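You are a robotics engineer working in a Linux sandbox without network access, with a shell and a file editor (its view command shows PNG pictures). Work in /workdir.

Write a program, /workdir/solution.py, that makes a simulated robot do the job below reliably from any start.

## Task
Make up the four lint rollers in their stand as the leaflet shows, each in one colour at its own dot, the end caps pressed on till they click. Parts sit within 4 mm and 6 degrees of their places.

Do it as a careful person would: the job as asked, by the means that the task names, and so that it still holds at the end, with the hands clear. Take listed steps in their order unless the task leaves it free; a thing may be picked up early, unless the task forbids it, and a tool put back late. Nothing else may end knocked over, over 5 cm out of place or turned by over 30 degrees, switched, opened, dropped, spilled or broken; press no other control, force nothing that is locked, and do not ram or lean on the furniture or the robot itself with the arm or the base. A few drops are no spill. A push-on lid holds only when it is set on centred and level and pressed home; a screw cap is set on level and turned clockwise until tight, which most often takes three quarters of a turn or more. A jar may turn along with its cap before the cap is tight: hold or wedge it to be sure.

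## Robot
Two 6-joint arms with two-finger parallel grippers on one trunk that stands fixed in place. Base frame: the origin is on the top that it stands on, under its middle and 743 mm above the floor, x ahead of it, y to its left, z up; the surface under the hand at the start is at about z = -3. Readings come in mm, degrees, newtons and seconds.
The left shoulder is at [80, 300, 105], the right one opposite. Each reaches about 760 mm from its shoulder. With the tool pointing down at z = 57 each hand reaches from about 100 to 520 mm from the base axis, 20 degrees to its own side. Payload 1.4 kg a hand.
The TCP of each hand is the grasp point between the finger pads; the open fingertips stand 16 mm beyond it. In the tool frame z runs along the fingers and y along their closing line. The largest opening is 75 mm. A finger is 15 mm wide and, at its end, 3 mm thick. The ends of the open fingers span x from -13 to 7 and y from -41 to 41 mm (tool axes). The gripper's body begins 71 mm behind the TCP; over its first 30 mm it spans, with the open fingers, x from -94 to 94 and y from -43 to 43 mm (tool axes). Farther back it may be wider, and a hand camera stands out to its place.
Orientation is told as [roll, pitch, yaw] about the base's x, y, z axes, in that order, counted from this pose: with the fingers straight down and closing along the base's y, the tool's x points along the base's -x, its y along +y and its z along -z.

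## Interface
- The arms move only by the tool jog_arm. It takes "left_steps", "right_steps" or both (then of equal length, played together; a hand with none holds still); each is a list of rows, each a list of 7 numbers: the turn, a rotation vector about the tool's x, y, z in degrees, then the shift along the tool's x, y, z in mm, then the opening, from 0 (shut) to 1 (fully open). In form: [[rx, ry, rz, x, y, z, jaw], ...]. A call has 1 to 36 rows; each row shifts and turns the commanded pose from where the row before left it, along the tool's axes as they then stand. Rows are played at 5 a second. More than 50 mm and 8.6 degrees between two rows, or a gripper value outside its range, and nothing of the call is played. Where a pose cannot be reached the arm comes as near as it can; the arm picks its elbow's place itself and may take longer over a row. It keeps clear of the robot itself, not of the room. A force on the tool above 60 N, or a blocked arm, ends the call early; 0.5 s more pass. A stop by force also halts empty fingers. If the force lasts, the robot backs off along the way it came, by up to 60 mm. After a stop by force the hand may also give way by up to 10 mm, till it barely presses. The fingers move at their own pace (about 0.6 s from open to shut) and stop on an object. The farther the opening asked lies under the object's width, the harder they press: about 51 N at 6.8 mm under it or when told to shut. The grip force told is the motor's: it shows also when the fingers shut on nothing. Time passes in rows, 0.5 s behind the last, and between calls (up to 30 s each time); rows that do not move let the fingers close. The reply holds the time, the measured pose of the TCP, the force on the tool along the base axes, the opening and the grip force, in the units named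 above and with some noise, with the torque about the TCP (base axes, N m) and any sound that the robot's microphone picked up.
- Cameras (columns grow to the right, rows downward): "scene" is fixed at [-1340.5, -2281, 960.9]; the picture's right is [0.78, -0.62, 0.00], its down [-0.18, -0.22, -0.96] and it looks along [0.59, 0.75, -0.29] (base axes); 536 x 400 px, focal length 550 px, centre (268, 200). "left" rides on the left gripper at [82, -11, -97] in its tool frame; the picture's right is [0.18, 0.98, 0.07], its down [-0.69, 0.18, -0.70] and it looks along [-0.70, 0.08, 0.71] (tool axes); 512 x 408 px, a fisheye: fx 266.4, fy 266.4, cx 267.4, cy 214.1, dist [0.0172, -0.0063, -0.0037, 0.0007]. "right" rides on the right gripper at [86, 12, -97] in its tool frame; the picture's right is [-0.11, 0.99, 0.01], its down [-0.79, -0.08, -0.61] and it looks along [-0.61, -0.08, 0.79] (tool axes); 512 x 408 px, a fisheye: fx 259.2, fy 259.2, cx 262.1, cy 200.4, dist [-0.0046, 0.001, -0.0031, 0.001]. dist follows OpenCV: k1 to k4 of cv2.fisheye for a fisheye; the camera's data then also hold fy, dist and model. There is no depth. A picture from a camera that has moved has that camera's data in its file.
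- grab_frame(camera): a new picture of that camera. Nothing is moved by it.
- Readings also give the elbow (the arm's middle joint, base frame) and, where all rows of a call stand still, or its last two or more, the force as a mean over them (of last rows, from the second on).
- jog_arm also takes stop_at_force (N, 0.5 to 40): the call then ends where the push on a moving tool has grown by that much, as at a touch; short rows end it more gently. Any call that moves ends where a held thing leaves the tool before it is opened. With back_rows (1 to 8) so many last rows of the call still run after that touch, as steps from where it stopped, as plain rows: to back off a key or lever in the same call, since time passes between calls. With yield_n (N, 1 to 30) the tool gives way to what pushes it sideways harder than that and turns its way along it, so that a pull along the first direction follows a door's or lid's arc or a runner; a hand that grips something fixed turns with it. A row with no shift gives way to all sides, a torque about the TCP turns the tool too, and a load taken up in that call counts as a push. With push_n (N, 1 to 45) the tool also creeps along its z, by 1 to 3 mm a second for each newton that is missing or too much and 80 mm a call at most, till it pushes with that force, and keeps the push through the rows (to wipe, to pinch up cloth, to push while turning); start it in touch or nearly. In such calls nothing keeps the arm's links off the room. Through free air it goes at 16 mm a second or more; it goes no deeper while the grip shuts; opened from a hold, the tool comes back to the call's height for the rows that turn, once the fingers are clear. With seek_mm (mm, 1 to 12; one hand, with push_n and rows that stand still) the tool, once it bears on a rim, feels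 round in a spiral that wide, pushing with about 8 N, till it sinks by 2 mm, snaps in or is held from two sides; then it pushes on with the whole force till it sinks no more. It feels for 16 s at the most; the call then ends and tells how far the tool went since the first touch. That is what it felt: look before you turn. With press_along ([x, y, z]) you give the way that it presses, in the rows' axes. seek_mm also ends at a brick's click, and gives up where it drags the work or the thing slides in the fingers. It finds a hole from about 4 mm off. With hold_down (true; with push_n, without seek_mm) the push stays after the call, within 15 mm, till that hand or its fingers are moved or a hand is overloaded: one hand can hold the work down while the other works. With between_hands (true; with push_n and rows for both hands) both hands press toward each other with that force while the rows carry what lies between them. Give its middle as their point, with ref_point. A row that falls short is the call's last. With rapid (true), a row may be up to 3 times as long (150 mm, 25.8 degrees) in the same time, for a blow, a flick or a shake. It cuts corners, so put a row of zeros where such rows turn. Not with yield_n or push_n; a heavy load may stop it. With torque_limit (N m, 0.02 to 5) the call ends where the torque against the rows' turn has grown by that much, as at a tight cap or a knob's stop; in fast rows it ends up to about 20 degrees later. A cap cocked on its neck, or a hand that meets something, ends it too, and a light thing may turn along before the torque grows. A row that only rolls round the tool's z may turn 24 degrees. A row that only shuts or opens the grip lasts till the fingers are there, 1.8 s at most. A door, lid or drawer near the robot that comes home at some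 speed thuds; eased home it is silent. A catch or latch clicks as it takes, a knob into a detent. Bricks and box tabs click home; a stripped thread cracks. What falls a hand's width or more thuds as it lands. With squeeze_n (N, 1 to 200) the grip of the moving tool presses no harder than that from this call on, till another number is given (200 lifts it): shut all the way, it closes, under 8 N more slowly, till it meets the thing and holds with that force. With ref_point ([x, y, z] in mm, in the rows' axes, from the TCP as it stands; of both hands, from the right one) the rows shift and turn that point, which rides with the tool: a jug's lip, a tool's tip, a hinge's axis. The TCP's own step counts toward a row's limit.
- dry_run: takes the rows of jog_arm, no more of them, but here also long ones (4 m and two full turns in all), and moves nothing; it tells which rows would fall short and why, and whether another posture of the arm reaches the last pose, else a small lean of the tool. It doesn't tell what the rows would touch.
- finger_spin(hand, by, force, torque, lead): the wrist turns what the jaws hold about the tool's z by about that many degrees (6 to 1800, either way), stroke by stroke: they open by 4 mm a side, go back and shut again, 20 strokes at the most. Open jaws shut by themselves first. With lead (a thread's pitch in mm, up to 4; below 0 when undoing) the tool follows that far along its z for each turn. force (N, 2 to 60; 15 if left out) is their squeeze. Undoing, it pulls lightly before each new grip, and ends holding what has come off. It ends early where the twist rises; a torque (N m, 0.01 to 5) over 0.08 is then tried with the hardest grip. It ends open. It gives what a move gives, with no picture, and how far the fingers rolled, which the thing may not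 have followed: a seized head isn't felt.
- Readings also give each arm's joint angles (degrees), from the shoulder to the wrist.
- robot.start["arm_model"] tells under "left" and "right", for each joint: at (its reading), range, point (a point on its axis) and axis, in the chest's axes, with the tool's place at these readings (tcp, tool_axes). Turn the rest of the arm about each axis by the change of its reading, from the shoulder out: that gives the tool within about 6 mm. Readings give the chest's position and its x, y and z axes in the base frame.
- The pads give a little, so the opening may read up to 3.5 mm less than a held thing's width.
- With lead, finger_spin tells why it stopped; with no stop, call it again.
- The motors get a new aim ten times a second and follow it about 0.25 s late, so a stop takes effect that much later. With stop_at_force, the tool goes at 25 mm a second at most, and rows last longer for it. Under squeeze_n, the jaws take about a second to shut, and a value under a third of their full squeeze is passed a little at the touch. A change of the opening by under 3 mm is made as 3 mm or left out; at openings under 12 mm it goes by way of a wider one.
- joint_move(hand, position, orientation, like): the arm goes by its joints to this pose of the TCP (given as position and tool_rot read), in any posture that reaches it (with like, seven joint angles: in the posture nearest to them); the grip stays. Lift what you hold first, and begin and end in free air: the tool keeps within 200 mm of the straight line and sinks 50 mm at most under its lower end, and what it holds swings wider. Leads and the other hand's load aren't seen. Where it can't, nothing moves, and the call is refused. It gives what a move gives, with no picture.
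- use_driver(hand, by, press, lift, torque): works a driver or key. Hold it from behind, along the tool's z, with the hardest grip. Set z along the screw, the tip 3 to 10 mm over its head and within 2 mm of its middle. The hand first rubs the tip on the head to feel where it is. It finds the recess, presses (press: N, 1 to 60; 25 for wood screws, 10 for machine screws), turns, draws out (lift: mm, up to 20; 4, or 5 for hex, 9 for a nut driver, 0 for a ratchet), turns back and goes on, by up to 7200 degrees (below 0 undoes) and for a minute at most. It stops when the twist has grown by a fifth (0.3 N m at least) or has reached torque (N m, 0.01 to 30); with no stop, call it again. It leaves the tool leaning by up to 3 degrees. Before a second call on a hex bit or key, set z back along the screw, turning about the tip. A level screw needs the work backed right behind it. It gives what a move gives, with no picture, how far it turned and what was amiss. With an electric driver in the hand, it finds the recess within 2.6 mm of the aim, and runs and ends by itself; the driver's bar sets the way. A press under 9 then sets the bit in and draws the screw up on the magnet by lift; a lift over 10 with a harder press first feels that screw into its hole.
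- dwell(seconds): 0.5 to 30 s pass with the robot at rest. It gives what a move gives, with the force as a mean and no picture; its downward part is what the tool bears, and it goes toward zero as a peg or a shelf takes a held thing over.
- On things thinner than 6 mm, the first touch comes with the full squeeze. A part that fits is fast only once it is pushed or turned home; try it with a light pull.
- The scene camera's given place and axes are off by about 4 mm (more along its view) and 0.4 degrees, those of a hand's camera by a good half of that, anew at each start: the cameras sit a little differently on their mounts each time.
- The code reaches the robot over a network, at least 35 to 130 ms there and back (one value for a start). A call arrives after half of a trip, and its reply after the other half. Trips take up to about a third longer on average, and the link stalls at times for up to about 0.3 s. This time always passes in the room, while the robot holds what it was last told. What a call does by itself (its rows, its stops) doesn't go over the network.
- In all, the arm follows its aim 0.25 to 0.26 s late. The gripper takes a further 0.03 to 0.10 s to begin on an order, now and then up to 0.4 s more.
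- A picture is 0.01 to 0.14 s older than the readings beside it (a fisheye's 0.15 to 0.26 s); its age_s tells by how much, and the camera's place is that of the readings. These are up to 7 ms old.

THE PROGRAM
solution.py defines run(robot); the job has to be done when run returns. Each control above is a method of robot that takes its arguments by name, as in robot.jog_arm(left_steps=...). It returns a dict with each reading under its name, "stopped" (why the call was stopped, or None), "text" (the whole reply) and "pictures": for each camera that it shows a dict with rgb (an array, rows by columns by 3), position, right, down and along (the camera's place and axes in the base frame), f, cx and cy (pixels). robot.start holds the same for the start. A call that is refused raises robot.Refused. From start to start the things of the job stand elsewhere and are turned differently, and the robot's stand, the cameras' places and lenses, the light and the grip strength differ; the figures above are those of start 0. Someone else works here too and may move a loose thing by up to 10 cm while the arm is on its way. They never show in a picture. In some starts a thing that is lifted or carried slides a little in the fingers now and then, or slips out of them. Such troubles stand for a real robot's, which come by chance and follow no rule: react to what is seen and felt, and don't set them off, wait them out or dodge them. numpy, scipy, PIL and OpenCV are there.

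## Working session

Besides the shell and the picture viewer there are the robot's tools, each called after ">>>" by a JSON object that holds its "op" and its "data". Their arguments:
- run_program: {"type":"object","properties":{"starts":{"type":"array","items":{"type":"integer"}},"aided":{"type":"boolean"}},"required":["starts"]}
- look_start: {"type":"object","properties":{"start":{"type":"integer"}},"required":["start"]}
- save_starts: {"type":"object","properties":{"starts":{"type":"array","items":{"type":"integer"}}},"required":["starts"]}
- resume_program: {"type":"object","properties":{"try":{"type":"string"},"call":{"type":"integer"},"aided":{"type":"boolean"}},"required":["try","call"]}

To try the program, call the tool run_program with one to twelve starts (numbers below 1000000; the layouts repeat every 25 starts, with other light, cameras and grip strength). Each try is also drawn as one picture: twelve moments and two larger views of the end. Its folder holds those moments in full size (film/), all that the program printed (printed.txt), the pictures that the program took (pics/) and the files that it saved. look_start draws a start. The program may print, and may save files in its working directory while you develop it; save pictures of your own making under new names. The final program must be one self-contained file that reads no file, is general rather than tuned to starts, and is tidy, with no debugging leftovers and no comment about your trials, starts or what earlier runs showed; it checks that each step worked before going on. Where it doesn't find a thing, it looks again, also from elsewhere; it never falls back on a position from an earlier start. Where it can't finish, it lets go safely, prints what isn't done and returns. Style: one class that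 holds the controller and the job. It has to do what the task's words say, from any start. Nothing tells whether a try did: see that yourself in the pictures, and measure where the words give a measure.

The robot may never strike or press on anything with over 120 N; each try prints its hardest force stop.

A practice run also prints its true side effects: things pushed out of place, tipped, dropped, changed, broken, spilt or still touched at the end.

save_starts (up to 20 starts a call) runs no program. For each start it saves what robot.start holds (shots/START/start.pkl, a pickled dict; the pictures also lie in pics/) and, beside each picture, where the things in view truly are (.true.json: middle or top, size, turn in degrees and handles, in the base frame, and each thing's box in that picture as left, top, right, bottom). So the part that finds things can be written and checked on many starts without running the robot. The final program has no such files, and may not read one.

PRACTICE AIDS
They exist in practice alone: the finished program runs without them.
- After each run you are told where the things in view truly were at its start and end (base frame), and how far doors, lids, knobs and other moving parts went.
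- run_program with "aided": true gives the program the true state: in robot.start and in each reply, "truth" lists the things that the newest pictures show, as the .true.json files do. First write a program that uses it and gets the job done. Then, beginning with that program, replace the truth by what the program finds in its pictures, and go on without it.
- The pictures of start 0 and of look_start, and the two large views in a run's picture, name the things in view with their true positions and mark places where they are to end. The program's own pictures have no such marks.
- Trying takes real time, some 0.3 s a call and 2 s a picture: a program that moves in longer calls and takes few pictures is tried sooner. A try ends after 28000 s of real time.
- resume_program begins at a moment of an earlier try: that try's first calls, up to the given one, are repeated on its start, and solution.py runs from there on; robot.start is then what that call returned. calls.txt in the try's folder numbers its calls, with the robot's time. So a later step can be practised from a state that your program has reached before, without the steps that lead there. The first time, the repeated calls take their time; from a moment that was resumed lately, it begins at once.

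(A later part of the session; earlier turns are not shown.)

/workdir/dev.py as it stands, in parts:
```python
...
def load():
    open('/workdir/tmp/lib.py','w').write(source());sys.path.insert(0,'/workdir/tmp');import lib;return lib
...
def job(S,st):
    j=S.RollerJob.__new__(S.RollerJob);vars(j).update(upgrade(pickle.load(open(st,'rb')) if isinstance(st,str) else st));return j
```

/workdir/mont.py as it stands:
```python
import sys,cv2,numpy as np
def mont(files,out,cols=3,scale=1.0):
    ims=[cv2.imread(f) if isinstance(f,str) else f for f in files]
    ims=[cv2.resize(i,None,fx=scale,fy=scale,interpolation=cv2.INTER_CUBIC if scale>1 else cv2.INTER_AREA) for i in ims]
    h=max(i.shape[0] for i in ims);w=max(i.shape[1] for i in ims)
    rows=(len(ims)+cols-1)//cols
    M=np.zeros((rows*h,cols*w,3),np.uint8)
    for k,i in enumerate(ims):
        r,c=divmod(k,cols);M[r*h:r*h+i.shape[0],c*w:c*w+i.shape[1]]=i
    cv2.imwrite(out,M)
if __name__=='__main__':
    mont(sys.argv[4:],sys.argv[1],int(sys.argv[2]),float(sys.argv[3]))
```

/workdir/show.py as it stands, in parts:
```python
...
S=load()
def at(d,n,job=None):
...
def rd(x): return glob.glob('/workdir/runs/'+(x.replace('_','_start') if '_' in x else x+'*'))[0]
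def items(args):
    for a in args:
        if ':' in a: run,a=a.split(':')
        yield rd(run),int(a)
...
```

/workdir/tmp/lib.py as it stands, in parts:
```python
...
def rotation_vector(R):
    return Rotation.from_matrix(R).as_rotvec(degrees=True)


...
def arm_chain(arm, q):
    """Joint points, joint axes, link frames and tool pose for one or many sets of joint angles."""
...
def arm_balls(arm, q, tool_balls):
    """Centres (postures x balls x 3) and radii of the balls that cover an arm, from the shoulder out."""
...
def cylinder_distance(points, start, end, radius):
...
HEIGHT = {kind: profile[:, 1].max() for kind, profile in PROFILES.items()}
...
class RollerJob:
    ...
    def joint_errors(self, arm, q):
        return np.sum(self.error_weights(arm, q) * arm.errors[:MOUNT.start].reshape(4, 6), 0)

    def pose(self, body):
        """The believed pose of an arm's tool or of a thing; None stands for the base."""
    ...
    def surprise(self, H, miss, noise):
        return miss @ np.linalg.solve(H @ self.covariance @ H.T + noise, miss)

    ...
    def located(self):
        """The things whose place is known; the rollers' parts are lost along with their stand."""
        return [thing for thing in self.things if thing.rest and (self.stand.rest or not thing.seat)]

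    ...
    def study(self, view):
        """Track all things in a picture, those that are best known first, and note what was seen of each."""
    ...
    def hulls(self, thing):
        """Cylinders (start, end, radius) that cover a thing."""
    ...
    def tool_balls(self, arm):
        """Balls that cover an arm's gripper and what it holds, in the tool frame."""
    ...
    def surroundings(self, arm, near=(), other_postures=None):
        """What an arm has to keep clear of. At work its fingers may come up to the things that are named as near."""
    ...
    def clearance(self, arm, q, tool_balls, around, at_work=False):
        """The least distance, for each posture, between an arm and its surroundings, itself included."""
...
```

```bash
cd /workdir && cat dev.py && cat w_dev.py && cat mk.sh && cat dr.py && cat t28.py && ls runs/028_start14 | head -30
```

```text
import glob,pickle,time,sys,numpy as np,cv2,types
np.set_printoptions(precision=2,suppress=True,linewidth=200)
def source(): return ''.join(open(f).read() for f in sorted(glob.glob('/workdir/src/[a-y]_*.py')))
def load():
    open('/workdir/tmp/lib.py','w').write(source());sys.path.insert(0,'/workdir/tmp');import lib;return lib
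def overlay(S,job,view,k=2,gam=0.7):
    im=cv2.resize((255*(np.clip(view.image[...,::-1],0,255)/255)**gam).astype(np.uint8),None,fx=k,fy=k,interpolation=cv2.INTER_CUBIC)
    for t in job.located():
        e=job.expected_edges(view,t,np.zeros(7))
        col={True:(0,255,255),False:(255,0,255),None:(255,255,255)}[getattr(view,'seen',{}).get(t.slot,True)]
        for u in e.pixels:
            x,y=np.round((u+0.5)*k-0.5).astype(int);im[y:y+1+(k>2),x:x+1+(k>2)]=col
    return im[::-1,::-1]
def compare(S,job,truth):
    out=[]
    for t in truth:
        n=t['name'].split();kind={'stand':'stand','handle':'handle','ring':'ring','core':'core','refill':'refill','cap':'cap'}[n[-1]]
        c=[x for x in job.located() if x.kind==kind and (n[0] not in S.COLOURS or x.colour==n[0])]
        if not c: out.append((t['name'],np.full(3,999.)));continue
        d=[job.pose(x)[0]+job.pose(x)[1][:,2]*job.scale*S.HEIGHT['socket' if kind=='stand' else kind]/2-t['centre'] for x in c]
        out.append((t['name'],min(d,key=np.linalg.norm)))
    return out
def upgrade(st):
    arms=list(st['arms'].values())
    if len(arms[0].errors)==30:
        c=st['covariance']
        for k in (60,30): c=np.insert(np.insert(c,[k]*6,0,0),[k]*6,0,1)
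        st['covariance']=c;arms[1].slot=36
        for a in arms: a.errors=np.r_[a.errors,np.zeros(6)]
        for t in st['things']: t.slot+=12
    return st
def job(S,st):
    j=S.RollerJob.__new__(S.RollerJob);vars(j).update(upgrade(pickle.load(open(st,'rb')) if isinstance(st,str) else st));return j

import pickle,time,traceback,os
np.set_printoptions(precision=2,suppress=True,linewidth=200)
DR=[];SETBACKS=3;RESUME=None
class Proxy:
    def __init__(s,robot): s.r=robot;s.n=0;s.start=robot.start;s.Refused=robot.Refused
    def __getattr__(s,name):
        def call(**k):
            s.n+=1;r=getattr(s.r,name)(**k)
            extra=[l for l in r['text'].split('\n') if l and not l.startswith(('t:','left_','right_','chest','left joints','right joints','stops so'))] if name!='grab_frame' else []
            if extra: P('  !!',name,*extra)
            return r
        return call
def P(*a): print(RB.n,*a,file=LOG,flush=True)
def nm(t): return t.colour[0]+t.kind+(str(t.slot//6%4) if t.colour=='grey' else '')
class Dev(RollerJob):
    def picture(s,arm):
        pic=s.robot.grab_frame(camera=arm.hand)['pictures'][arm.hand];rb=s.robot;s.robot=Record(grab_frame=lambda camera:{'pictures':{camera:pic}})
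        v=super().picture(arm);s.robot=rb;v.n=RB.n
        if len(SV)<22 and not RESUME:
            SV.append(dict(h=arm.hand,r=s.reading,pic=pic,slack=arm.slack))
            if len(SV)==22: pickle.dump(dict(log=SV,start=RB.start),open('log.pkl','wb'))
        else: pickle.dump((s.state(False),arm.hand,pic),open('v%04d.pkl'%RB.n,'wb'))
        return v
    def state(s,full=True): return {k:v for k,v in vars(s).items() if k!='robot' and (full or k!='bare')}
    def survey(s):
        if RESUME:
            return
        super().survey();P('SURVEY bench %.1f scale %.3f'%(s.bench,s.scale),'missing',[nm(t) for t in s.things if not t.rest])
    def study(s,v):
        super().study(v);h=[a.held for a in s.arms.values() if a.held]
        P('  look',v.arm.hand,'seen',sum(x is True for x in v.seen.values()),'missed',*[nm(t) for t in s.things if v.seen.get(t.slot) is False],
          *([('| held',v.seen[h[0].slot]),h[0].p,h[0].R[:,2]] if h else []));return v
    def carry_out(s,m):
        pickle.dump(s.state(),open('c%04d.pkl'%RB.n,'wb'))
        P('MOVE t=%.0f real=%.0f'%(s.reading['t'],time.time()-T0),nm(m.thing),m.arm.hand,m.seat.name or m.seat.place,'merit %.1f lean %.0f h %.0f slide %d'%(m.merit,angle_between(m.picking.R[:,2],-Z),m.picking.p[2],m.placing.slide),m.thing.p.round(),m.placing.postures[0].round())
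        try: super().carry_out(m)
        except RuntimeError as e: P('SETBACK',e,[f.name for f in traceback.extract_tb(e.__traceback__)]);raise
        P(' placed',*s.offset_from(m.seat,m.thing),'tilt %.1f'%angle_between(s.pose(m.thing)[1][:,2],Z))
    def drive(s,arm,path,free=True):
        q0=arm.q.copy();super().drive(arm,path,free);DR.append((RB.n,arm.hand,arm.held and arm.held.kind,free,q0,path[-1]-s.joint_errors(arm,path[-1]),arm.command.copy(),arm.q.copy()))
    def push_down(s,arm):
        s.pushing=True;r=super().push_down(arm);s.pushing=False;return r
    def press_on(s,cap):
        pickle.dump(s.state(),open('c%04d.pkl'%RB.n,'wb'));P('PRESS',cap.colour)
        try: super().press_on(cap)
        except RuntimeError as e: P('SETBACK',e,[f.name for f in traceback.extract_tb(e.__traceback__)]);raise
    def play(s,arm,*a,**k):
        super().play(arm,*a,**k)
        if getattr(s,'pushing',0): p,R=s.read_pose(arm.hand);P('   push',(p+R@FINGERTIPS).round(1),s.reading[arm.hand+'_contact_force'],(arm.command-arm.q).round(1),arm.command[3].round())
    def set_jaws(s,arm,*a):
        super().set_jaws(arm,*a);P(' jaws',np.array(a),arm.opening,s.reading[arm.hand+'_gripper_force'])
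    def glide(s,arm,p,R,*a,**k):
        super().glide(arm,p,R,*a,**k);P('   glide',p.round(1),'err',(s.pose(arm)[0]-p).round(1),'F',s.reading[arm.hand+'_contact_force'])
    def offset_from(s,seat,thing):
        r=super().offset_from(seat,thing);P('    over mouth %.1f'%(r[0]-seat.entry),r[1][:2]);return r
def run(robot):
    global RB,LOG,SV,T0
    RB,LOG,SV,T0=Proxy(robot),open('log.txt','w'),[],time.time()
    if RESUME:
        import base64,zlib
        j=Dev.__new__(Dev);j.robot=RB;vars(j).update(pickle.loads(zlib.decompress(base64.b64decode(CKPT))));RB.n=int(RESUME[-8:-4])
        for t in j.things: vars(t).setdefault('home',False)
        P('RESUME',[j.read_pose(h)[0]-robot.start[h+'_position'] for h in SIDE if h+'_position' in robot.start])
    else: j=Dev(RB)
    try: j.run() if hasattr(j,'run') else j.work()
    except Exception as e: P(traceback.format_exc());print('EXC',repr(e))
    pickle.dump(j.state(),open('c%04d.pkl'%RB.n,'wb'));pickle.dump(DR,open('drives.pkl','wb'));P('END real=%.0f'%(time.time()-T0))
#!/bin/bash
# mk.sh [run_start call] : build the logging version, optionally resuming from a checkpoint
cd /workdir; python build.py w_dev.py
[ -n "$1" ] && sed -i "s#RESUME=None#RESUME='/workdir/runs/$1/c$(printf %04d $2).pkl'#" solution.py
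[ -n "$1" ] && python -c "import base64,zlib;print('CKPT=%r'%base64.b64encode(zlib.compress(open('runs/$1/c%04d.pkl'%$2,'rb').read())))" >> solution.py
[ -n "$SB" ] && sed -i "s#SETBACKS=3;#SETBACKS=$SB;#" solution.py
python -c "import solution" && grep -o "SETBACKS=[0-9]*;.*" solution.py
"""dr.py run n0 n1: logged drives"""
from show import *
for n,h,held,free,q0,goal,cmd,q in pickle.load(open(rd(sys.argv[1])+'/drives.pkl','rb')):
    if int(sys.argv[2])<=n<=int(sys.argv[3]): print(n,h,held,'goal',goal.round(),'cmd-goal',(cmd-goal).round(1),'q-goal',(q-goal).round(1))
"""t28.py run n_view n0 n1: believed clearance along the logged drives"""
from show import *
d=rd(sys.argv[1]);j,v=at(d,int(sys.argv[2]));j.study(v);D=pickle.load(open(d+'/drives.pkl','rb'))
for n,h,held,free,q0,goal,cmd,q in D:
    if int(sys.argv[3])<=n<=int(sys.argv[4]):
        a=j.arms[h];line=np.linspace(q0,q,8);line=line+[j.joint_errors(a,x) for x in line]
        print(n,h,held,q0.round(),q.round(),S.arm_chain(h,q0).p.round(),j.clearance(a,line,j.tool_balls(a),j.surroundings(a)).round())
c0079.pkl
c0124.pkl
c0165.pkl
c0214.pkl
c0257.pkl
c0293.pkl
c0328.pkl
c0333.pkl
c0337.pkl
c0626.pkl
calls.txt
drives.pkl
film
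film.png
log.pkl
log.txt
pics
printed.txt
solution.py
v0083.pkl
v0086.pkl
v0091.pkl
v0096.pkl
v0099.pkl
v0100.pkl
v0110.pkl
v0112.pkl
v0113.pkl
v0117.pkl
v0118.pkl
```

```bash
cd /workdir && python dr.py 028_14 318 342; sed -n 326,338p runs/028_start14/calls.txt | cut -c1-220
```

```text
318 right handle goal [ 78. -36.  66.   0.  61.  31.] cmd-goal [ 0.4  0.3  0.7 -1.3  0.9 -0.4] q-goal [-0.3  0.  -0.  -0.  -0.4 -0. ]
319 right handle goal [ 78. -36.  68.  -2.  60.  31.] cmd-goal [-0.1 -0.3  0.6 -1.3  0.2 -0.6] q-goal [ 0.2  0.1  0.1 -0.1  0.3 -0.2]
320 right handle goal [ 78. -34.  71.  -7.  61.  31.] cmd-goal [-0.1  0.2  0.6 -1.3  0.1 -0.2] q-goal [-0.1 -0.2 -0.1  0.1 -0.1  0. ]
323 right handle goal [ 78. -30.  74. -14.  60.  31.] cmd-goal [-0.2  0.4  0.6 -1.3 -0.6  0.7] q-goal [ 0.  -0.4 -0.2  0.4  0.1  0.2]
325 right None goal [ 95. -32.  65.  25.  72.  63.] cmd-goal [ 0.4  0.5 -1.   0.7  0.9  0.6] q-goal [ 0.1  0.   0.2 -0.5  0.  -0.5]
329 left None goal [-58.  -3.   1.  57.  23.  -5.] cmd-goal [ 0.4  0.4 -1.1  0.9  0.9 -0.6] q-goal [ 0.4 -0.2  0.1  0.   0.3  0. ]
330 left None goal [-42.  28. -35.  50.  40.  27.] cmd-goal [ 0.3  1.  -1.1 -1.   0.8  0.5] q-goal [ 0.1  0.3 -0.5  0.1 -0.1 -0.1]
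331 right None goal [ 87. -31.  37.  37.  67.  72.] cmd-goal [-0.1  0.4 -1.   0.8 -0.7  0.6] q-goal [-0.1 -0.2  0.6 -1.3 -0.2 -1.3]
332 right None goal [73. 13. 16.  4. 47. 39.] cmd-goal [-0.4  1.1 -1.1 -1.1 -0.7 -0.5] q-goal [-1.6 -2.5 -0.2  8.5 12.2 -5.4]
334 left None goal [-19.  10. -29.  62.  30.  19.] cmd-goal [ 0.3 -1.   0.6  1.  -0.8 -0.5] q-goal [-0.1 -0.3  0.7 -0.5 -0.2  0. ]
335 left None goal [ 17. -14. -13.  77.  -1.  -2.] cmd-goal [ 0.3 -0.5  0.5  1.  -0.7 -0.7] q-goal [-0.2 -0.4  0.2 -0.1 -0.  -0. ]
336 right None goal [70. 19.  1. 26. 53. 17.] cmd-goal [ 0.4  1.  -1.1  0.9 -0.7 -0.6] q-goal [-2.1 -0.7  0.9  4.7  4.7 -0.5]
338 left None goal [ 16. -14. -13.  77.  -1.  -2.] cmd-goal [ 0.2  0.3 -0.9 -1.  -0.1  0.5] q-goal [ 0.  -0.4  0.1  0.  -0.  -0.1]
339 right None goal [ 75.  32. -17.  25.  43.   4.] cmd-goal [ 0.1  1.4 -1.2 -1.  -0.7 -0.6] q-goal [-0.1  0.3 -0.7  0.4  0.3  0.1]
340 right None goal [ 74.  34. -20.  24.  38.   5.] cmd-goal [-0.1  1.4 -1.2 -1.1 -0.7  0.5] q-goal [ 0.3  0.1 -0.1 -0.2 -0.  -0.1]
341 right None goal [ 63.  41. -24.  28.  14.  24.] cmd-goal [-0.4  1.5 -1.1  0.9 -0.6  0.7] q-goal [-0.1  0.1 -0.1  0.3 -0.1 -0. ]
342 right None goal [ 64.  42. -22.  29.  14.  20.] cmd-goal [ 0.1 -0.3  0.7  0.9  0.6 -0.4] q-goal [-0.2 -0.1  0.3  0.1 -0.1  0.2]
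326 427.5 s jog_arm
327 427.6 s grab_frame
328 427.9 s grab_frame
329 431.7 s jog_arm
330 434.0 s jog_arm
331 442.1 s jog_arm
332 444.4 s jog_arm
333 445.2 s joint_move
334 449.0 s jog_arm
335 452.1 s jog_arm
336 454.2 s jog_arm
337 455.0 s joint_move
338 456.9 s jog_arm
```

```bash
cd /workdir && cat show.py; grep -n -E "^(32[5-9]|33[0-9]|34[0-9]) " runs/028_start14/log.txt | cut -c1-200; cat > t60.py <<'E'
"""t60.py run ckpt n0 n1: believed clearance along logged drives, with nearest thing and ball"""
from show import *
import dev
d=rd(sys.argv[1]);j=dev.job(S,d+'/c%04d.pkl'%int(sys.argv[2]));D=pickle.load(open(d+'/drives.pkl','rb'))
for n,h,held,free,q0,goal,cmd,q in D:
    if int(sys.argv[3])<=n<=int(sys.argv[4]):
        a=j.arms[h];line=np.linspace(q0,goal,12);line=line+[j.joint_errors(a,x) for x in line]
        print(n,h,held,q0.round(),goal.round(),j.clearance(a,line,j.tool_balls(a),j.surroundings(a)).round())
        c,r=S.arm_balls(a,line,j.tool_balls(a))
        for k in range(len(line)):
            best=min(((S.cylinder_distance(c[k],*hl)-r).min(),t.colour+t.kind,int((S.cylinder_distance(c[k],*hl)-r).argmin())) for t in j.located() for hl in j.hulls(t))
            ch=S.arm_chain(a,line[k])
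            print('   ',ch.p.round(),ch.R[:,2].round(2),np.round(best[0]),best[1:],c[k,best[2]].round())
        a.q=q
for t in j.located():
    if t.kind in('handle','stand'): print(t.colour,t.kind,j.pose(t)[0].round())
E
OMP_NUM_THREADS=1 timeout 100 python t60.py 028_14 328 331 332
```

```text
"""show.py run:n ... : overlays of logged pictures (after studying them); run like 022_0; a bare n keeps the run"""
from dev import *
from mont import mont
import os
S=load()
def at(d,n,job=None):
    fs=sorted(glob.glob(d+'/v*.pkl'));f=min(fs,key=lambda f:abs(int(f[-8:-4])-n))
    st,h,pic=pickle.load(open(f,'rb'));j=S.RollerJob.__new__(S.RollerJob);vars(j).update(upgrade(st));j.robot=S.Record(grab_frame=lambda camera:{'pictures':{camera:pic}})
    if not hasattr(j.arms[h],'palettes'):
        import t1
        job=job or t1.setup(d if os.path.exists(d+'/log.pkl') else rd('017_1'))[1]
        for k in j.arms: j.arms[k].palettes=getattr(job.arms[k],'palettes',[])
    for a in j.arms.values(): vars(a).setdefault('failures',[])
    return j,j.picture(j.arms[h])
def rd(x): return glob.glob('/workdir/runs/'+(x.replace('_','_start') if '_' in x else x+'*'))[0]
def items(args):
    for a in args:
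        if ':' in a: run,a=a.split(':')
        yield rd(run),int(a)
if __name__=='__main__':
    k=float(os.environ.get('K',1.5));ims=[]
    for d,n in items(sys.argv[1:]):
        j,v=at(d,n);j.study(v);im=overlay(S,j,v,k)[int(float(os.environ.get('TOP',100))*k):].copy();cv2.putText(im,str(n),(5,20),0,0.7,(0,0,255),2);ims.append(im)
    mont(ims,'tmp/a.png',min(len(ims),int(os.environ.get('C',2))),1)
229:325    glide [ 198.8 -117.8   91.3] err [-0.1  0.1 -0.5] F [1.6, 0.1, -1.3]
230:327   look left seen 13 missed
231:328   look right seen 9 missed
232:328     over mouth -29.6 [ 2.32 -2.01]
233:328     over mouth -29.6 [ 2.32 -2.01]
234:328  placed -0.8012475308487593 [ 2.32 -2.01 -0.  ] tilt 0.7
235:328 MOVE t=428 real=602 gring right ('ring', 'green') merit 2.9 lean 45 h 18 slide 10 [380. 204.  -0.] [ 28. -45.  50.  40.  -1.  -0.]
236:333 SETBACK the right arm was held up on its way ['carry_out', 'carry_out', 'pick_up', 'travel']
237:333 MOVE t=445 real=626 gring right ('ring', 'green') merit 2.6 lean 35 h 19 slide 40 [380. 204.  -0.] [ 33. -32.  34.  55.   9.  13.]
238:337 SETBACK the right arm was held up on its way ['carry_out', 'carry_out', 'pick_up', 'travel']
239:337 MOVE t=455 real=644 gring right ('ring', 'green') merit 2.2 lean 40 h 19 slide 30 [380. 204.  -0.] [ 28. -39.  41.  48.  -1.  -0.]
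240:344   look right seen 4 missed
241:345    glide [368.5 194.5  29.4] err [-3.4  4.2  0.9] F [-2.5, -3.9, 0.1]
242:346    glide [368.5 194.5  29.4] err [1.  0.2 1.1] F [2.5, 6.3, 0.0]
243:348   look right seen 4 missed
244:349    glide [375.6 199.9  18.7] err [0.4 2.3 1.1] F [-2.5, -4.9, 0.3]
331 right None [ 95. -32.  66.  25.  72.  62.] [ 87. -31.  37.  37.  67.  72.] [ 8. 13. 18. 23. 28. 34. 32. 30. 38. 38. 37. 32.]
    [ 198. -117.   91.] [ 0.95  0.19 -0.26] 25.0 ('greycore', 38) [143. -89. 111.]
    [ 199. -110.  102.] [ 0.95  0.19 -0.26] 25.0 ('greycore', 38) [145. -82. 123.]
    [ 201. -103.  113.] [ 0.95  0.19 -0.26] 31.0 ('greycore', 38) [146. -76. 136.]
    [202. -97. 125.] [ 0.95  0.19 -0.27] 34.0 ('bluehandle', 41) [ 216. -117.  115.]
    [203. -91. 137.] [ 0.95  0.18 -0.27] 39.0 ('bluehandle', 42) [ 218. -112.  135.]
    [205. -86. 149.] [ 0.94  0.18 -0.27] 35.0 ('greycore', 29) [ 78. -80. 104.]
    [207. -81. 161.] [ 0.94  0.18 -0.27] 32.0 ('greycore', 29) [ 80. -72. 118.]
    [209. -77. 174.] [ 0.94  0.18 -0.27] 35.0 ('greycore', 29) [ 81. -65. 132.]
    [211. -73. 187.] [ 0.94  0.18 -0.27] 38.0 ('bluehandle', 42) [224. -94. 181.]
    [213. -69. 200.] [ 0.94  0.18 -0.27] 38.0 ('bluehandle', 42) [226. -90. 193.]
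    [215. -67. 213.] [ 0.94  0.18 -0.27] 38.0 ('bluehandle', 42) [228. -87. 205.]
    [218. -64. 226.] [ 0.94  0.18 -0.27] 38.0 ('bluehandle', 42) [230. -85. 218.]
332 right None [ 87. -31.  37.  35.  67.  70.] [73. 13. 16.  4. 47. 39.] [ 32.  20.  12.   0.  -3. -13. -26. -40. -43. -43. -42. -42.]
    [218. -64. 225.] [ 0.94  0.19 -0.27] 38.0 ('bluehandle', 42) [230. -84. 217.]
    [223. -47. 223.] [ 0.94  0.19 -0.29] 38.0 ('orangehandle', 30) [232. -22. 225.]
    [228. -30. 219.] [ 0.93  0.2  -0.3 ] 29.0 ('orangehandle', 41) [240. -47. 204.]
    [234. -12. 214.] [ 0.93  0.2  -0.32] 20.0 ('orangehandle', 42) [247. -33. 208.]
    [241.   5. 209.] [ 0.92  0.21 -0.33] 19.0 ('orangehandle', 42) [255. -16. 202.]
    [249.  21. 202.] [ 0.91  0.22 -0.35] 22.0 ('orangehandle', 46) [249. -11. 221.]
    [258.  38. 194.] [ 0.91  0.23 -0.36] 26.0 ('orangehandle', 48) [247.  -5. 232.]
    [267.  54. 185.] [ 0.9   0.23 -0.37] 32.0 ('orangehandle', 48) [258.  12. 224.]
    [277.  70. 175.] [ 0.89  0.24 -0.38] 38.0 ('orangehandle', 50) [253.  18. 229.]
    [288.  85. 164.] [ 0.89  0.25 -0.39] 43.0 ('greyrefill', 29) [157.  77. 134.]
    [300.  99. 152.] [ 0.88  0.26 -0.4 ] 31.0 ('greyrefill', 29) [169.  88. 123.]
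    [312. 112. 139.] [ 0.87  0.27 -0.4 ] 20.0 ('greyrefill', 29) [181.  97. 110.]
black stand [ 252. -151.    1.]
red handle [ 261. -268.   11.]
orange handle [267. -38.  12.]
green handle [ 260. -190.   12.]
blue handle [ 264. -114.   11.]
```

```bash
cd /workdir && OMP_NUM_THREADS=1 timeout 100 python t60.py 028_14 328 329 332 | grep -v "^  " ; sed -n 243,275p runs/028_start14/log.txt | cut -c1-180; ls runs/028_start14/film; ls runs/028_start14/pics | sed -n 60,90p | tr '\n' ' '
```

```text
329 left None [-62. -30.  32.  50.  -2.  -5.] [-58.  -3.   1.  57.  23.  -5.] [44. 45. 45. 46. 46. 46. 47. 47. 46. 42. 38. 34.]
330 left None [-57.  -4.   1.  57.  23.  -5.] [-42.  28. -35.  50.  40.  27.] [35. 32. 24. 22. 30. 32. 41. 33. 32. 37. 45. 45.]
331 right None [ 95. -32.  66.  25.  72.  62.] [ 87. -31.  37.  37.  67.  72.] [ 8. 13. 18. 23. 28. 34. 32. 30. 38. 38. 38. 38.]
332 right None [ 87. -31.  37.  35.  67.  70.] [73. 13. 16.  4. 47. 39.] [38. 38. 29. 20. 19. 22. 26. 32. 35. 26. 17. 12.]
black stand [ 252. -151.    1.]
red handle [ 261. -268.   11.]
orange handle [267. -38.  12.]
green handle [ 260. -190.   12.]
blue handle [ 264. -114.   11.]
348   look right seen 4 missed
349    glide [375.6 199.9  18.7] err [0.4 2.3 1.1] F [-2.5, -4.9, 0.3]
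350    glide [375.6 199.9  18.7] err [-0.7  0.3  0.7] F [3.0, 6.1, 0.1]
351  jaws [ 0 30] 47.6 27.9
352    glide [374.3 198.9  64.6] err [-0.9 -0.3  1.9] F [0.4, 0.8, -2.3]
354   look right seen 3 missed ('| held', True) [ 7.05  0.02 17.82] [-0.65 -0.01 -0.76]
358   look right seen 8 missed bcap ('| held', True) [ 6.74 -0.02 18.58] [-0.63 -0.   -0.77]
360    glide [ 253.9 -192.9  246. ] err [1.  0.1 0.2] F [0.2, 1.6, 1.5]
362   look right seen 8 missed bcap ('| held', True) [ 6.73 -0.02 18.58] [-0.64 -0.   -0.77]
363   look left seen 2 missed ghandle ('| held', True) [ 6.79 -0.02 18.5 ] [-0.64 -0.   -0.77]
364    glide [ 252.5 -189.5  247.9] err [ 0.1 -0.5  0.1] F [0.7, -0.5, -2.7]
365    glide [ 254.4 -193.   240. ] err [-0.3  0.9  0.4] F [-0.4, 1.6, 2.6]
365     over mouth 3.3 [-0.36  0.86]
365     over mouth 3.3 [-0.36  0.86]
366    glide [ 254.1 -192.1  226. ] err [ 0.8  0.1 -0.4] F [0.6, 1.7, 1.9]
366     over mouth -11.4 [0.43 0.9 ]
367   look right seen 9 missed bring ('| held', True) [ 6.8  -0.02 18.51] [-0.64 -0.   -0.77]
368   look left seen 3 missed ('| held', True) [ 6.82 -0.03 18.48] [-0.64 -0.   -0.77]
368     over mouth -11.5 [-0.34  1.17]
368     over mouth -11.5 [-0.34  1.17]
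369    glide [ 254.9 -193.   208.3] err [ 0.5  0.6 -0.2] F [0.2, 0.5, 2.3]
370    glide [ 254.9 -193.   178.3] err [ 0.2 -0.2  0. ] F [1.3, 0.4, 1.8]
371    glide [ 255.  -193.1  148.3] err [-0.5  0.6  0.2] F [1.4, -0.6, 1.3]
372   !! jog_arm heard: thud
372  jaws [64.61] 64.4 0.1
373    glide [ 227.  -207.5  186.6] err [-1.1  0.  -1.1] F [0.0, 1.1, -2.4]
375   look left seen 2 missed gring
376   look right seen 7 missed gring rhandle ghandle
376 SETBACK the green ring does not sit in its seat ['carry_out', 'carry_out', 'set_down']
383   look right seen 5 missed bstand oring gring ocap gcap bcap rhandle
388   look right seen 8 missed gring bring gcap bcap
391   look right seen 7 missed gring bring gcap bcap
402   look right seen 2 missed oring bring gcap bcap
00_0s.png
01_35s.png
02_58s.png
03_114s.png
04_161s.png
05_230s.png
06_284s.png
07_393s.png
08_546s.png
09_730s.png
10_810s.png
11_941s.png
117_right.png 118_left.json 118_left.png 129_right.json 129_right.png 131_right.json 131_right.png 132_left.json 132_left.png 137_right.json 137_right.png 138_left.json 138_left.png 144_left.json 144_left.png 145_right.json 145_right.png 155_left.json 155_left.png 158_left.json 158_left.png 165_left.json 165_left.png 168_left.json 168_left.png 172_left.json 172_left.png 173_right.json 173_right.png 184_left.json 184_left.png 
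```

```bash
cd /workdir && sed -i 's/a=j.arms\[h\];line/a=j.arms[h];a.jaw=float(os.environ.get("JAW",a.jaw));line/' t60.py && JAW=68 OMP_NUM_THREADS=1 timeout 100 python t60.py 028_14 328 329 332 | tail -19; cat > t61.py <<'E'
from show import *
import dev
j=dev.job(S,rd(sys.argv[1])+'/c%04d.pkl'%int(sys.argv[2]));print(j.scale,j.bench)
for t in j.located():
    p,R=j.pose(t);print(t.colour,t.kind,t.rest,p.round(),(p+R[:,2]*S.HEIGHT.get(t.kind,0)*j.scale).round())
print(j.boxes)
E
python t61.py 028_14 328 | head -30; python t61.py 028_14 626 | head -3
```

```text
    [218. -64. 226.] [ 0.94  0.18 -0.27] 31.0 ('bluehandle', 42) [230. -96. 212.]
332 right None [ 87. -31.  37.  35.  67.  70.] [73. 13. 16.  4. 47. 39.] [31. 37. 34. 20. 12. 14. 17. 20. 26. 26. 17. 12.]
    [218. -64. 225.] [ 0.94  0.19 -0.27] 31.0 ('bluehandle', 42) [231. -96. 212.]
    [223. -47. 223.] [ 0.94  0.19 -0.29] 37.0 ('bluehandle', 44) [229. -85. 219.]
    [228. -30. 219.] [ 0.93  0.2  -0.3 ] 34.0 ('orangehandle', 41) [241. -59. 199.]
    [234. -12. 214.] [ 0.93  0.2  -0.32] 20.0 ('orangehandle', 41) [247. -42. 195.]
    [241.   5. 209.] [ 0.92  0.21 -0.33] 12.0 ('orangehandle', 42) [256. -28. 198.]
    [249.  21. 202.] [ 0.91  0.22 -0.35] 14.0 ('orangehandle', 44) [258. -16. 203.]
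    [258.  38. 194.] [ 0.91  0.23 -0.36] 17.0 ('orangehandle', 48) [249. -17. 228.]
    [267.  54. 185.] [ 0.9   0.23 -0.37] 20.0 ('orangehandle', 48) [259.   0. 221.]
    [277.  70. 175.] [ 0.89  0.24 -0.38] 26.0 ('orangehandle', 50) [255.   6. 226.]
    [288.  85. 164.] [ 0.89  0.25 -0.39] 36.0 ('orangehandle', 50) [267.  22. 217.]
    [300.  99. 152.] [ 0.88  0.26 -0.4 ] 31.0 ('greyrefill', 29) [169.  88. 123.]
    [312. 112. 139.] [ 0.87  0.27 -0.4 ] 20.0 ('greyrefill', 29) [181.  97. 110.]
black stand [ 252. -151.    1.]
red handle [ 261. -268.   11.]
orange handle [267. -38.  12.]
green handle [ 260. -190.   12.]
blue handle [ 264. -114.   11.]
0.9800717499215108 0.01343643287138501
black stand standing [ 252. -151.    1.] [ 252. -151.    1.]
red ring standing [111.  65.   0.] [111.  65.  10.]
orange ring standing [ 346. -266.    0.] [ 346. -266.   10.]
green ring standing [380. 204.  -0.] [380. 204.  10.]
blue ring standing [355. -99.  -0.] [355. -99.  10.]
red cap standing [440.  48.  -0.] [440.  48.  15.]
orange cap standing [ 427. -103.   -0.] [ 427. -103.   16.]
green cap standing [ 326. -179.    0.] [ 326. -179.   16.]
blue cap standing [ 443. -205.   -0.] [ 443. -205.   16.]
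red handle socketed [ 261. -268.   11.] [ 271. -277.  218.]
orange handle socketed [267. -38.  12.] [276. -34. 218.]
green handle socketed [ 260. -190.   12.] [ 259. -190.  218.]
blue handle socketed [ 264. -114.   11.] [ 266. -115.  218.]
grey core standing [133. -32.  -0.] [133. -32.  98.]
grey core standing [166. 159.  -0.] [166. 159.  98.]
grey core standing [257. 219.  -0.] [257. 219.  98.]
grey core standing [556.  96.  -0.] [556.  96.  98.]
grey refill standing [232.  61.   0.] [232.  61. 100.]
grey refill standing [326.  78.   0.] [326.  78. 100.]
grey refill standing [468. 176.  -0.] [468. 176.  99.]
grey refill standing [387. -30.  -0.] [387. -30.  99.]
[(array([ 633.13, -801.17,  119.21]), array([[ 0.86,  0.02,  0.51],
       [-0.01,  1.  , -0.01],
       [-0.52,  0.  ,  0.86]]), array([ 60., 110., 175.])), (array([ 643.92, -183.27,  119.21]), array([[ 0.86,  0.02,  0.51],
       [-0.01,  1.  , -0.01],
       [-0.52,  0.  ,  0.86]]), array([ 60., 216., 175.])), (array([ 848.34, -116.82,  119.21]), array([[ 0.86,  0.02,  0.51],
       [-0.01,  1.  , -0.01],
       [-0.52,  0.  ,  0.86]]), array([ 60., 798., 175.]))]
0.9789292849160998 0.048881692331854534
black stand standing [ 342. -128.    0.] [ 342. -128.    0.]
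red ring standing [111.  65.   0.] [111.  65.  10.]
```

```bash
cd /workdir && python - <<'E'
import cv2,numpy as np
a=[cv2.imread('runs/028_start14/film/'+f) for f in ('07_393s.png','08_546s.png')]
print(a[0].shape);cv2.imwrite('tmp/a.png',np.hstack(a))
E
```

```text
(400, 640, 3)
```

View /workdir/tmp/a.png

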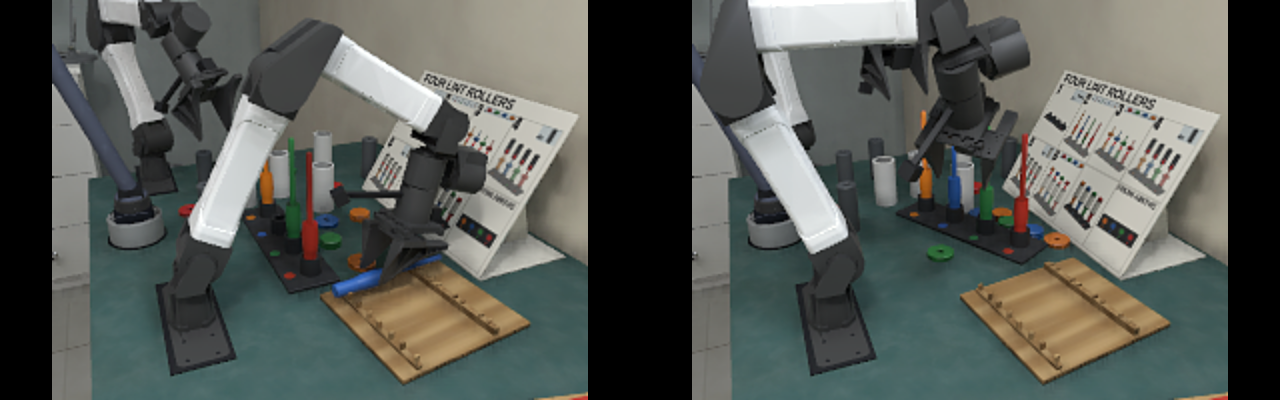

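```bash
cd /workdir && cat > t62.py <<'E'
"""t62.py run ckpt n...: contact wrench from the joints' deflection"""
from show import *
import dev
d=rd(sys.argv[1]);j=dev.job(S,d+'/c%04d.pkl'%int(sys.argv[2]));D=pickle.load(open(d+'/drives.pkl','rb'))
for n,h,held,free,q0,goal,cmd,q in D:
    if str(n) in sys.argv[3:]:
        a=j.arms[h];ch=S.arm_chain(a,q+j.joint_errors(a,q));tau=(q-goal)*S.STIFFNESS
        J=np.vstack([np.cross(ch.axes,ch.p-ch.points).T/1000,ch.axes.T]);w=np.linalg.solve(J.T,tau)
        F,M=w[:3],w[3:];r=np.cross(F,M)/(F@F)*1000
        print(n,'tcp',ch.p.round(),'F',F.round(1),'line through',(ch.p+r).round(),'tool',(r@ch.R).round(),'dir tool',(F@ch.R/np.linalg.norm(F)).round(2),'pitch',(M@F/(F@F)*1000).round())
E
python t62.py 028_14 328 332 336; grep -n -E "^(35[4-9]) " runs/028_start14/log.txt | cut -c1-150; python dr.py 028_14 342 358; cat runs/028_start14/printed.txt | tail -20
```

```text
332 tcp [333.  52. 156.] F [ -3.3 -10.2   9.5] line through [332.  10. 111.] tool [ 48. -38.  13.] dir tool [-0.47 -0.75 -0.47] pitch -43.0
336 tcp [355.  28. 161.] F [  1.4 -10.8  -0.6] line through [286.  16. 218.] tool [ -9. -27. -86.] dir tool [ 0.51 -0.83  0.21] pitch 35.0
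248:354   look right seen 3 missed ('| held', True) [ 7.05  0.02 17.82] [-0.65 -0.01 -0.76]
249:358   look right seen 8 missed bcap ('| held', True) [ 6.74 -0.02 18.58] [-0.63 -0.   -0.77]
342 right None goal [ 64.  42. -22.  29.  14.  20.] cmd-goal [ 0.1 -0.3  0.7  0.9  0.6 -0.4] q-goal [-0.2 -0.1  0.3  0.1 -0.1  0.2]
345 right None goal [ 62.  48. -28.  28.  14.  19.] cmd-goal [ 0.   1.5 -1.1 -0.9 -0.6 -0.5] q-goal [ 0.5  0.4 -0.9  0.4  0.   0.3]
346 right None goal [ 62.  48. -28.  28.  14.  19.] cmd-goal [-0.3 -2.   0.7 -1.  -0.  -0.6] q-goal [-0.1 -0.  -0.1 -0.1  0.1  0. ]
349 right None goal [ 62.  51. -30.  27.  13.  19.] cmd-goal [-0.3  1.4 -1.  -1.  -0.5 -0.6] q-goal [ 0.1  0.2 -0.5 -0.1 -0.   0. ]
350 right None goal [ 62.  51. -30.  27.  13.  19.] cmd-goal [ 0.1 -2.1  0.7  0.9 -0.   0. ] q-goal [ 0.1  0.2 -0.6  0.6 -0.1  0. ]
352 right ring goal [ 62.  50. -39.  38.  13.  18.] cmd-goal [-0.  -2.2 -1.   0.8  0.   0.1] q-goal [ 0.1 -0.4  0.4 -0.2  0.   0.1]
355 right ring goal [ 55.  19. -22.  48.  10.  11.] cmd-goal [-0.2 -1.5  0.7  0.9 -0.6 -0.5] q-goal [ 0.1 -0.1  0.3 -0.3 -0.2  0. ]
356 right ring goal [ 30. -31.  11.  65.  -1.  -0.] cmd-goal [-0.3 -0.4  0.6  0.8 -0.5 -0.6] q-goal [-0.2  0.5 -0.6  0.3 -0.1 -0.2]
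Setback: the right arm was held up on its way
Setback: the right arm was held up on its way
Setback: the green ring does not sit in its seat
Setback: the right arm was held up on its way
Setback: the right arm was held up on its way
Setback: the right arm was held up on its way
Setback: the right arm was held up on its way
Setback: the right arm was held up on its way
Setback: the right arm was held up on its way
Stopped: the right arm was held up on its way
Not done: no handle at red, green; no ring at red, orange, green, blue; no core at red, orange, green, blue; no refill at red, orange, green, blue; no cap at red, orange, green, blue
```

```bash
cd /workdir && K=1.2 TOP=0 OMP_NUM_THREADS=1 python show.py 028_14:328 344 358 363
```

```text
(no output)
```

View /workdir/tmp/a.png

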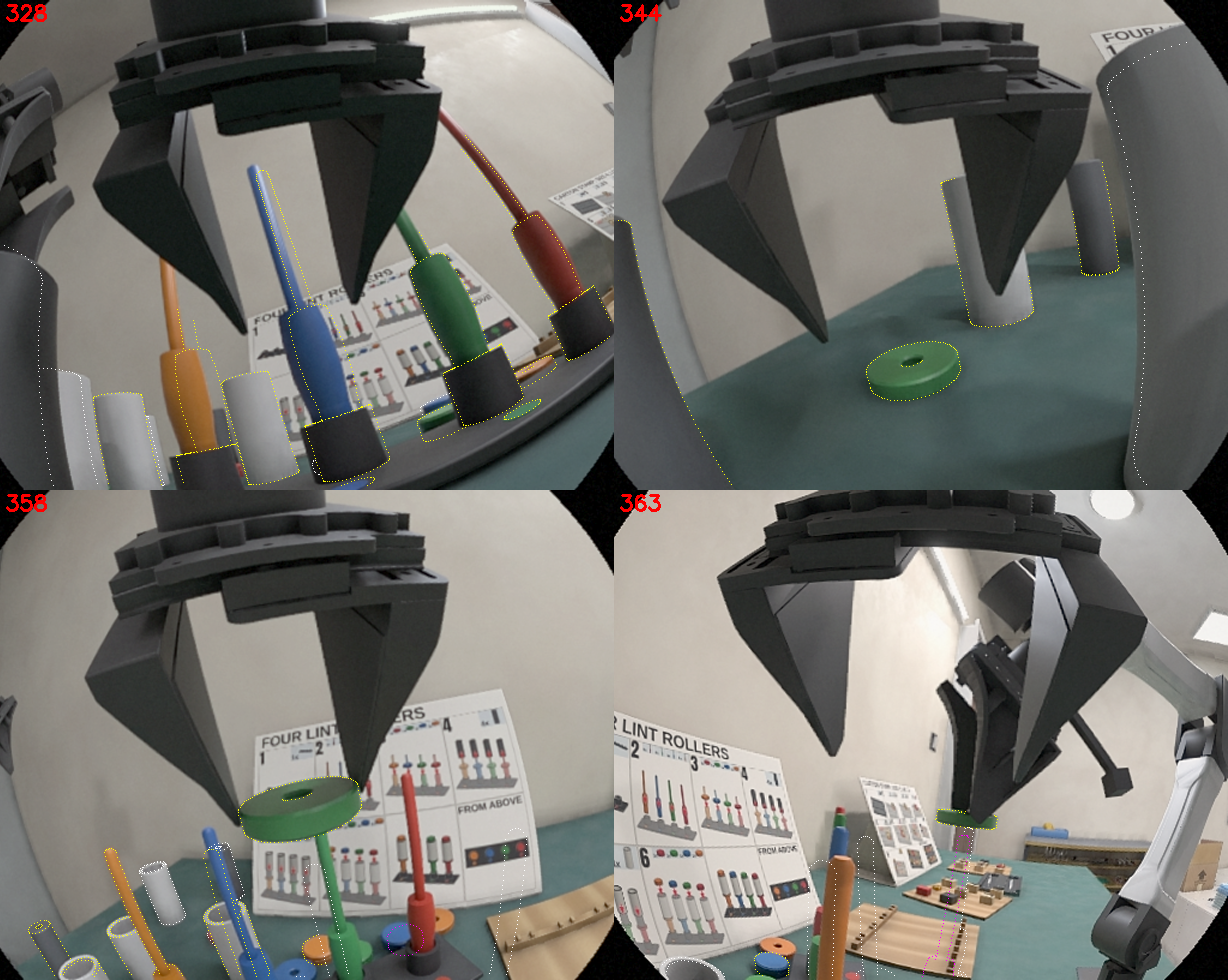

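```bash
cd /workdir && cat why.py; OMP_NUM_THREADS=1 python why.py 028_14:328 | cut -c1-170; sed -n 190,229p runs/028_start14/log.txt | cut -c1-150
```

```text
"""why.py run:n : each fit in a picture"""
from show import *
for d,n in items(sys.argv[1:]):
    j,v=at(d,n);old=j.fit_outline;o=[]
    def f(view,t,s):
        r=old(view,t,s)
        if r and r.share>0.25: o.append('%s%s(%s) %.2f/%.2f/%d S%.0f'%(t.colour[0],t.kind,t.seat[1][0] if t.seat else t.rest[0],r.support,r.share,r.count,j.surprise(*r.measurement)))
        return r
    j.fit_outline=f;P={t.slot:j.pose(t) for t in j.located()};e=v.arm.errors.copy();j.study(v);print(n,v.arm.hand,v.p.round(),v.arm.q.round(),'; '.join(o))
    print('   moved',*['%s%s %s %.1f'%(t.colour[0],t.kind,(j.pose(t)[0]-P[t.slot][0]).round(1),S.angle_between(j.pose(t)[1][:,2],P[t.slot][1][:,2])) for t in j.located() if S.length(j.pose(t)[0]-P[t.slot][0])>1],'play',v.arm.errors[S.PLAY],'off',v.arm.errors[S.OFFSET],'mount',v.arm.errors[S.MOUNT])
328 right [  89. -125.   42.] [ 95. -32.  65.  25.  72.  62.] rhandle(r) 0.98/0.62/121 S30; ohandle(o) 0.00/0.46/4 S8; ghandle(g) 0.77/0.36/67 S14; bhandle(b) 0.94/0.82/1
   moved bstand [ 9.5 -4.1 -0. ] 0.1 rhandle [10.3 -4.1 -0.2] 3.9 ohandle [14.6 -8.3 -0. ] 2.8 ghandle [ 8.9 -4.1 -0. ] 0.1 bhandle [12.7 -6.4 -0.8] 1.8 grefill [ 6.6 -2.
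284     over mouth 4.5 [-0.37  0.43]
285    glide [249.7 -34.2  95.9] err [0.5 0.5 0.5] F [-1.5, 0.1, 1.2]
285     over mouth -10.5 [0.1  0.93]
286   look right seen 10 missed ('| held', True) [62.71  0.33 21.24] [-0.97 -0.   -0.26]
287   look left seen 11 missed ('| held', True) [62.64  0.31 21.4 ] [-0.97 -0.   -0.25]
287     over mouth -10.9 [-0.32  0.58]
287     over mouth -10.9 [-0.32  0.58]
288    glide [250.  -34.2  87.2] err [ 0.1  0.3 -0.3] F [-0.8, 0.1, 0.8]
289  jaws [42.45] 42.8 0.1
290    glide [216.4 -67.8 100.5] err [ 0.3 -1.2 -2.3] F [1.5, 1.7, 0.8]
292   look left seen 11 missed
293   look right seen 11 missed
293     over mouth -29.2 [0.11 0.91]
293     over mouth -29.2 [0.11 0.91]
293  placed -0.3919359461588113 [ 0.11  0.91 -0.  ] tilt 0.2
293 MOVE t=376 real=527 bhandle right ('handle', 'blue') merit 3.4 lean 75 h 66 slide 10 [ 254. -353.   25.] [ 74. -36.  75. -10.  56.  25.]
301   look right seen 5 missed
302    glide [ 323.9 -346.    44.7] err [ 0.6 -0.4  0.2] F [-1.0, 0.2, 1.5]
304   look right seen 3 missed
305    glide [ 320.3 -346.2   31.1] err [-0.3 -0.1  0.4] F [0.4, 0.2, 1.8]
306  jaws [ 0 35] 26.0 30.2
307    glide [ 320.  -345.8   76.9] err [-0.3  0.1 -0.3] F [-0.1, -0.5, -2.2]
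309   look right seen 7 missed ('| held', True) [62.03 -0.29 24.44] [-0.96  0.   -0.28]
313   look right seen 12 missed ('| held', True) [62.1  -0.24 24.51] [-0.96  0.   -0.28]
314    glide [ 246.4 -109.6  116.5] err [ 0.7 -1.   1.6] F [0.4, -0.4, 1.1]
316   look right seen 12 missed ('| held', True) [62.14 -0.22 24.41] [-0.96  0.   -0.28]
317   look left seen 12 missed ('| held', True) [62.53 -0.06 22.92] [-0.97  0.   -0.26]
318    glide [ 245.5 -105.6  118.3] err [ 0.5 -0.  -0.4] F [0.2, 0.1, 2.2]
319    glide [ 246.3 -109.6  110.3] err [-0.2 -0.4 -0.6] F [-1.7, 1.6, 0.7]
319     over mouth 2.4 [-0.04 -0.89]
319     over mouth 2.4 [-0.04 -0.89]
320    glide [ 246.  -110.    96.3] err [0.1 0.4 0.9] F [-0.8, -0.3, 0.9]
320     over mouth -10.1 [ 0.01 -0.29]
321   look right seen 11 missed ('| held', True) [62.52 -0.05 22.9 ] [-0.97  0.   -0.26]
322   look left seen 12 missed ('| held', True) [62.48 -0.05 22.9 ] [-0.97  0.   -0.26]
322     over mouth -9.8 [ 0.07 -0.28]
322     over mouth -9.8 [ 0.07 -0.28]
323    glide [ 246.1 -109.5   77.5] err [-0.  -0.2  1.3] F [-0.1, -0.2, 1.7]
324  jaws [42.45] 42.8 0.1
325    glide [ 198.8 -117.8   91.3] err [-0.1  0.1 -0.5] F [1.6, 0.1, -1.3]
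```

```bash
cd /workdir && OMP_NUM_THREADS=1 python why.py 028_14:327 328 | fold -w 200
```

```text
327 left [ 96. 169. 196.] [-62. -30.  32.  50.  -2.  -5.] ohandle(o) 0.96/0.83/133 S6; ghandle(g) 0.98/0.44/51 S3; bring(s) 0.75/0.55/18 S1; grefill(s) 0.82/0.70/76 S8; grefill(s) 0.98/1.00/215 S3; gr
efill(s) 0.96/1.00/169 S1; gcore(s) 0.84/1.00/124 S5; ocap(s) 0.88/0.53/15 S1; bstand(s) 0.91/0.66/211 S8; gring(s) 0.84/0.76/31 S1; grefill(s) 0.85/0.86/90 S2; gcore(s) 0.86/1.00/74 S2; bhandle(b) 0.
97/0.85/112 S2
   moved play [-0.05  0.11  0.04 -0.05 -0.13  0.03] off [-1.96  0.13 -0.41 -2.18  0.24  1.87] mount [-2.98  2.34  2.01 -0.38  0.03 -0.08]
328 right [  89. -125.   42.] [ 95. -32.  65.  25.  72.  62.] rhandle(r) 0.98/0.62/121 S30; ohandle(o) 0.00/0.46/4 S8; ghandle(g) 0.77/0.36/67 S14; bhandle(b) 0.94/0.82/188 S88; grefill(s) 0.39/1.00/3
8 S86; grefill(s) 0.11/0.35/5 S7; gcap(s) 0.55/0.59/18 S22; grefill(s) 0.21/0.69/14 S26; bstand(s) 0.71/0.64/320 S104; oring(s) 0.47/0.68/17 S10; grefill(s) 0.14/0.45/4 S5; gcore(s) 0.36/0.37/8 S4; rh
andle(r) 0.98/0.63/122 S87; ohandle(o) 0.97/0.46/97 S327; bhandle(b) 0.97/0.81/192 S82; grefill(s) 0.65/1.00/62 S186; grefill(s) 0.79/0.29/31 S1425; grefill(s) 0.66/0.69/45 S176; bstand(s) 0.74/0.62/3
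13 S427; grefill(s) 1.00/0.43/26 S130
   moved bstand [ 9.5 -4.1 -0. ] 0.1 rhandle [10.3 -4.1 -0.2] 3.9 ohandle [14.6 -8.3 -0. ] 2.8 ghandle [ 8.9 -4.1 -0. ] 0.1 bhandle [12.7 -6.4 -0.8] 1.8 grefill [ 6.6 -2.6 -0. ] 0.0 grefill [10.4 -2. 
 -0. ] 0.0 play [ 0.05 -0.08 -0.1   0.04 -0.09  0.06] off [-1.77  0.29  0.03  3.02  0.54 -0.17] mount [-0.14  0.37  2.25  0.1  -0.28  0.1 ]
```

```bash
cd /workdir && cat > t63.py <<'E'
from show import *
for d,n in items(sys.argv[1:]):
  for span,sp in ((S.PLAY,[1.5]*6),(S.MOUNT,[6,6,6,1.5,1.5,1.5])):
    j,v=at(d,n);a=v.arm;s=slice(a.slot+span.start,a.slot+span.stop);j.covariance[s,s]+=np.diag(np.square(sp));e=a.errors.copy()
    old=j.fit_outline;o=[]
    def f(view,t,s):
        r=old(view,t,s)
        if r and r.share>0.25: o.append('%s%s %.2f S%.0f'%(t.colour[0],t.kind,r.support,j.surprise(*r.measurement)))
        return r
    j.fit_outline=f;p0,R0=v.p,v.R;j.study(v);print(n,(a.errors-e)[span],'cam',v.p-p0,S.rotation_vector(v.R@R0.T),'; '.join(o))
  print(j.reading[a.hand+'_joint angles'],a.q,j.reading[a.hand+'_contact_force'],a.command-a.q)
E
OMP_NUM_THREADS=1 python t63.py 028_14:328 | fold -w 200; cat runs/028_start14/pics/328_right.json | head -c 600
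```

```text
328 [ 2.18  1.45 -1.76  5.11  0.4   5.15] cam [-6.83  0.76  1.81] [0.07 0.31 0.61] rhandle 0.98 S7; ohandle 0.96 S17; ghandle 0.92 S3; bhandle 0.97 S5; grefill 0.64 S10; grefill 1.00 S12; gcap 0.55 S1
; grefill 0.64 S24; gcore 0.93 S7; bstand 0.74 S11; bcap 0.79 S13; oring 0.49 S6; grefill 1.00 S2; bcap 0.93 S24
328 [ 0.05  2.13 -6.88 -0.55  0.29 -0.02] cam [-7.01  0.87  1.74] [0.08 0.31 0.56] rhandle 0.98 S1; ohandle 0.96 S2; ghandle 0.93 S2; bhandle 0.97 S4; grefill 0.63 S7; grefill 1.00 S10; gcap 0.55 S1; 
grefill 0.64 S20; gcore 0.93 S10; bstand 0.73 S13; bcap 0.79 S14; oring 0.51 S2; grefill 1.00 S1; bcap 0.93 S26
[94.9, -32.2, 0.0, 155.5, 24.7, 162.2, 62.1] [ 94.84 -32.31  65.47  24.94  72.13  62.17] [1.1, -2.0, -1.6] [ 0.28  0.51 -1.17  1.17  0.91  1.08]cat: runs/028_start14/pics/328_right.json: No such file or directory
```

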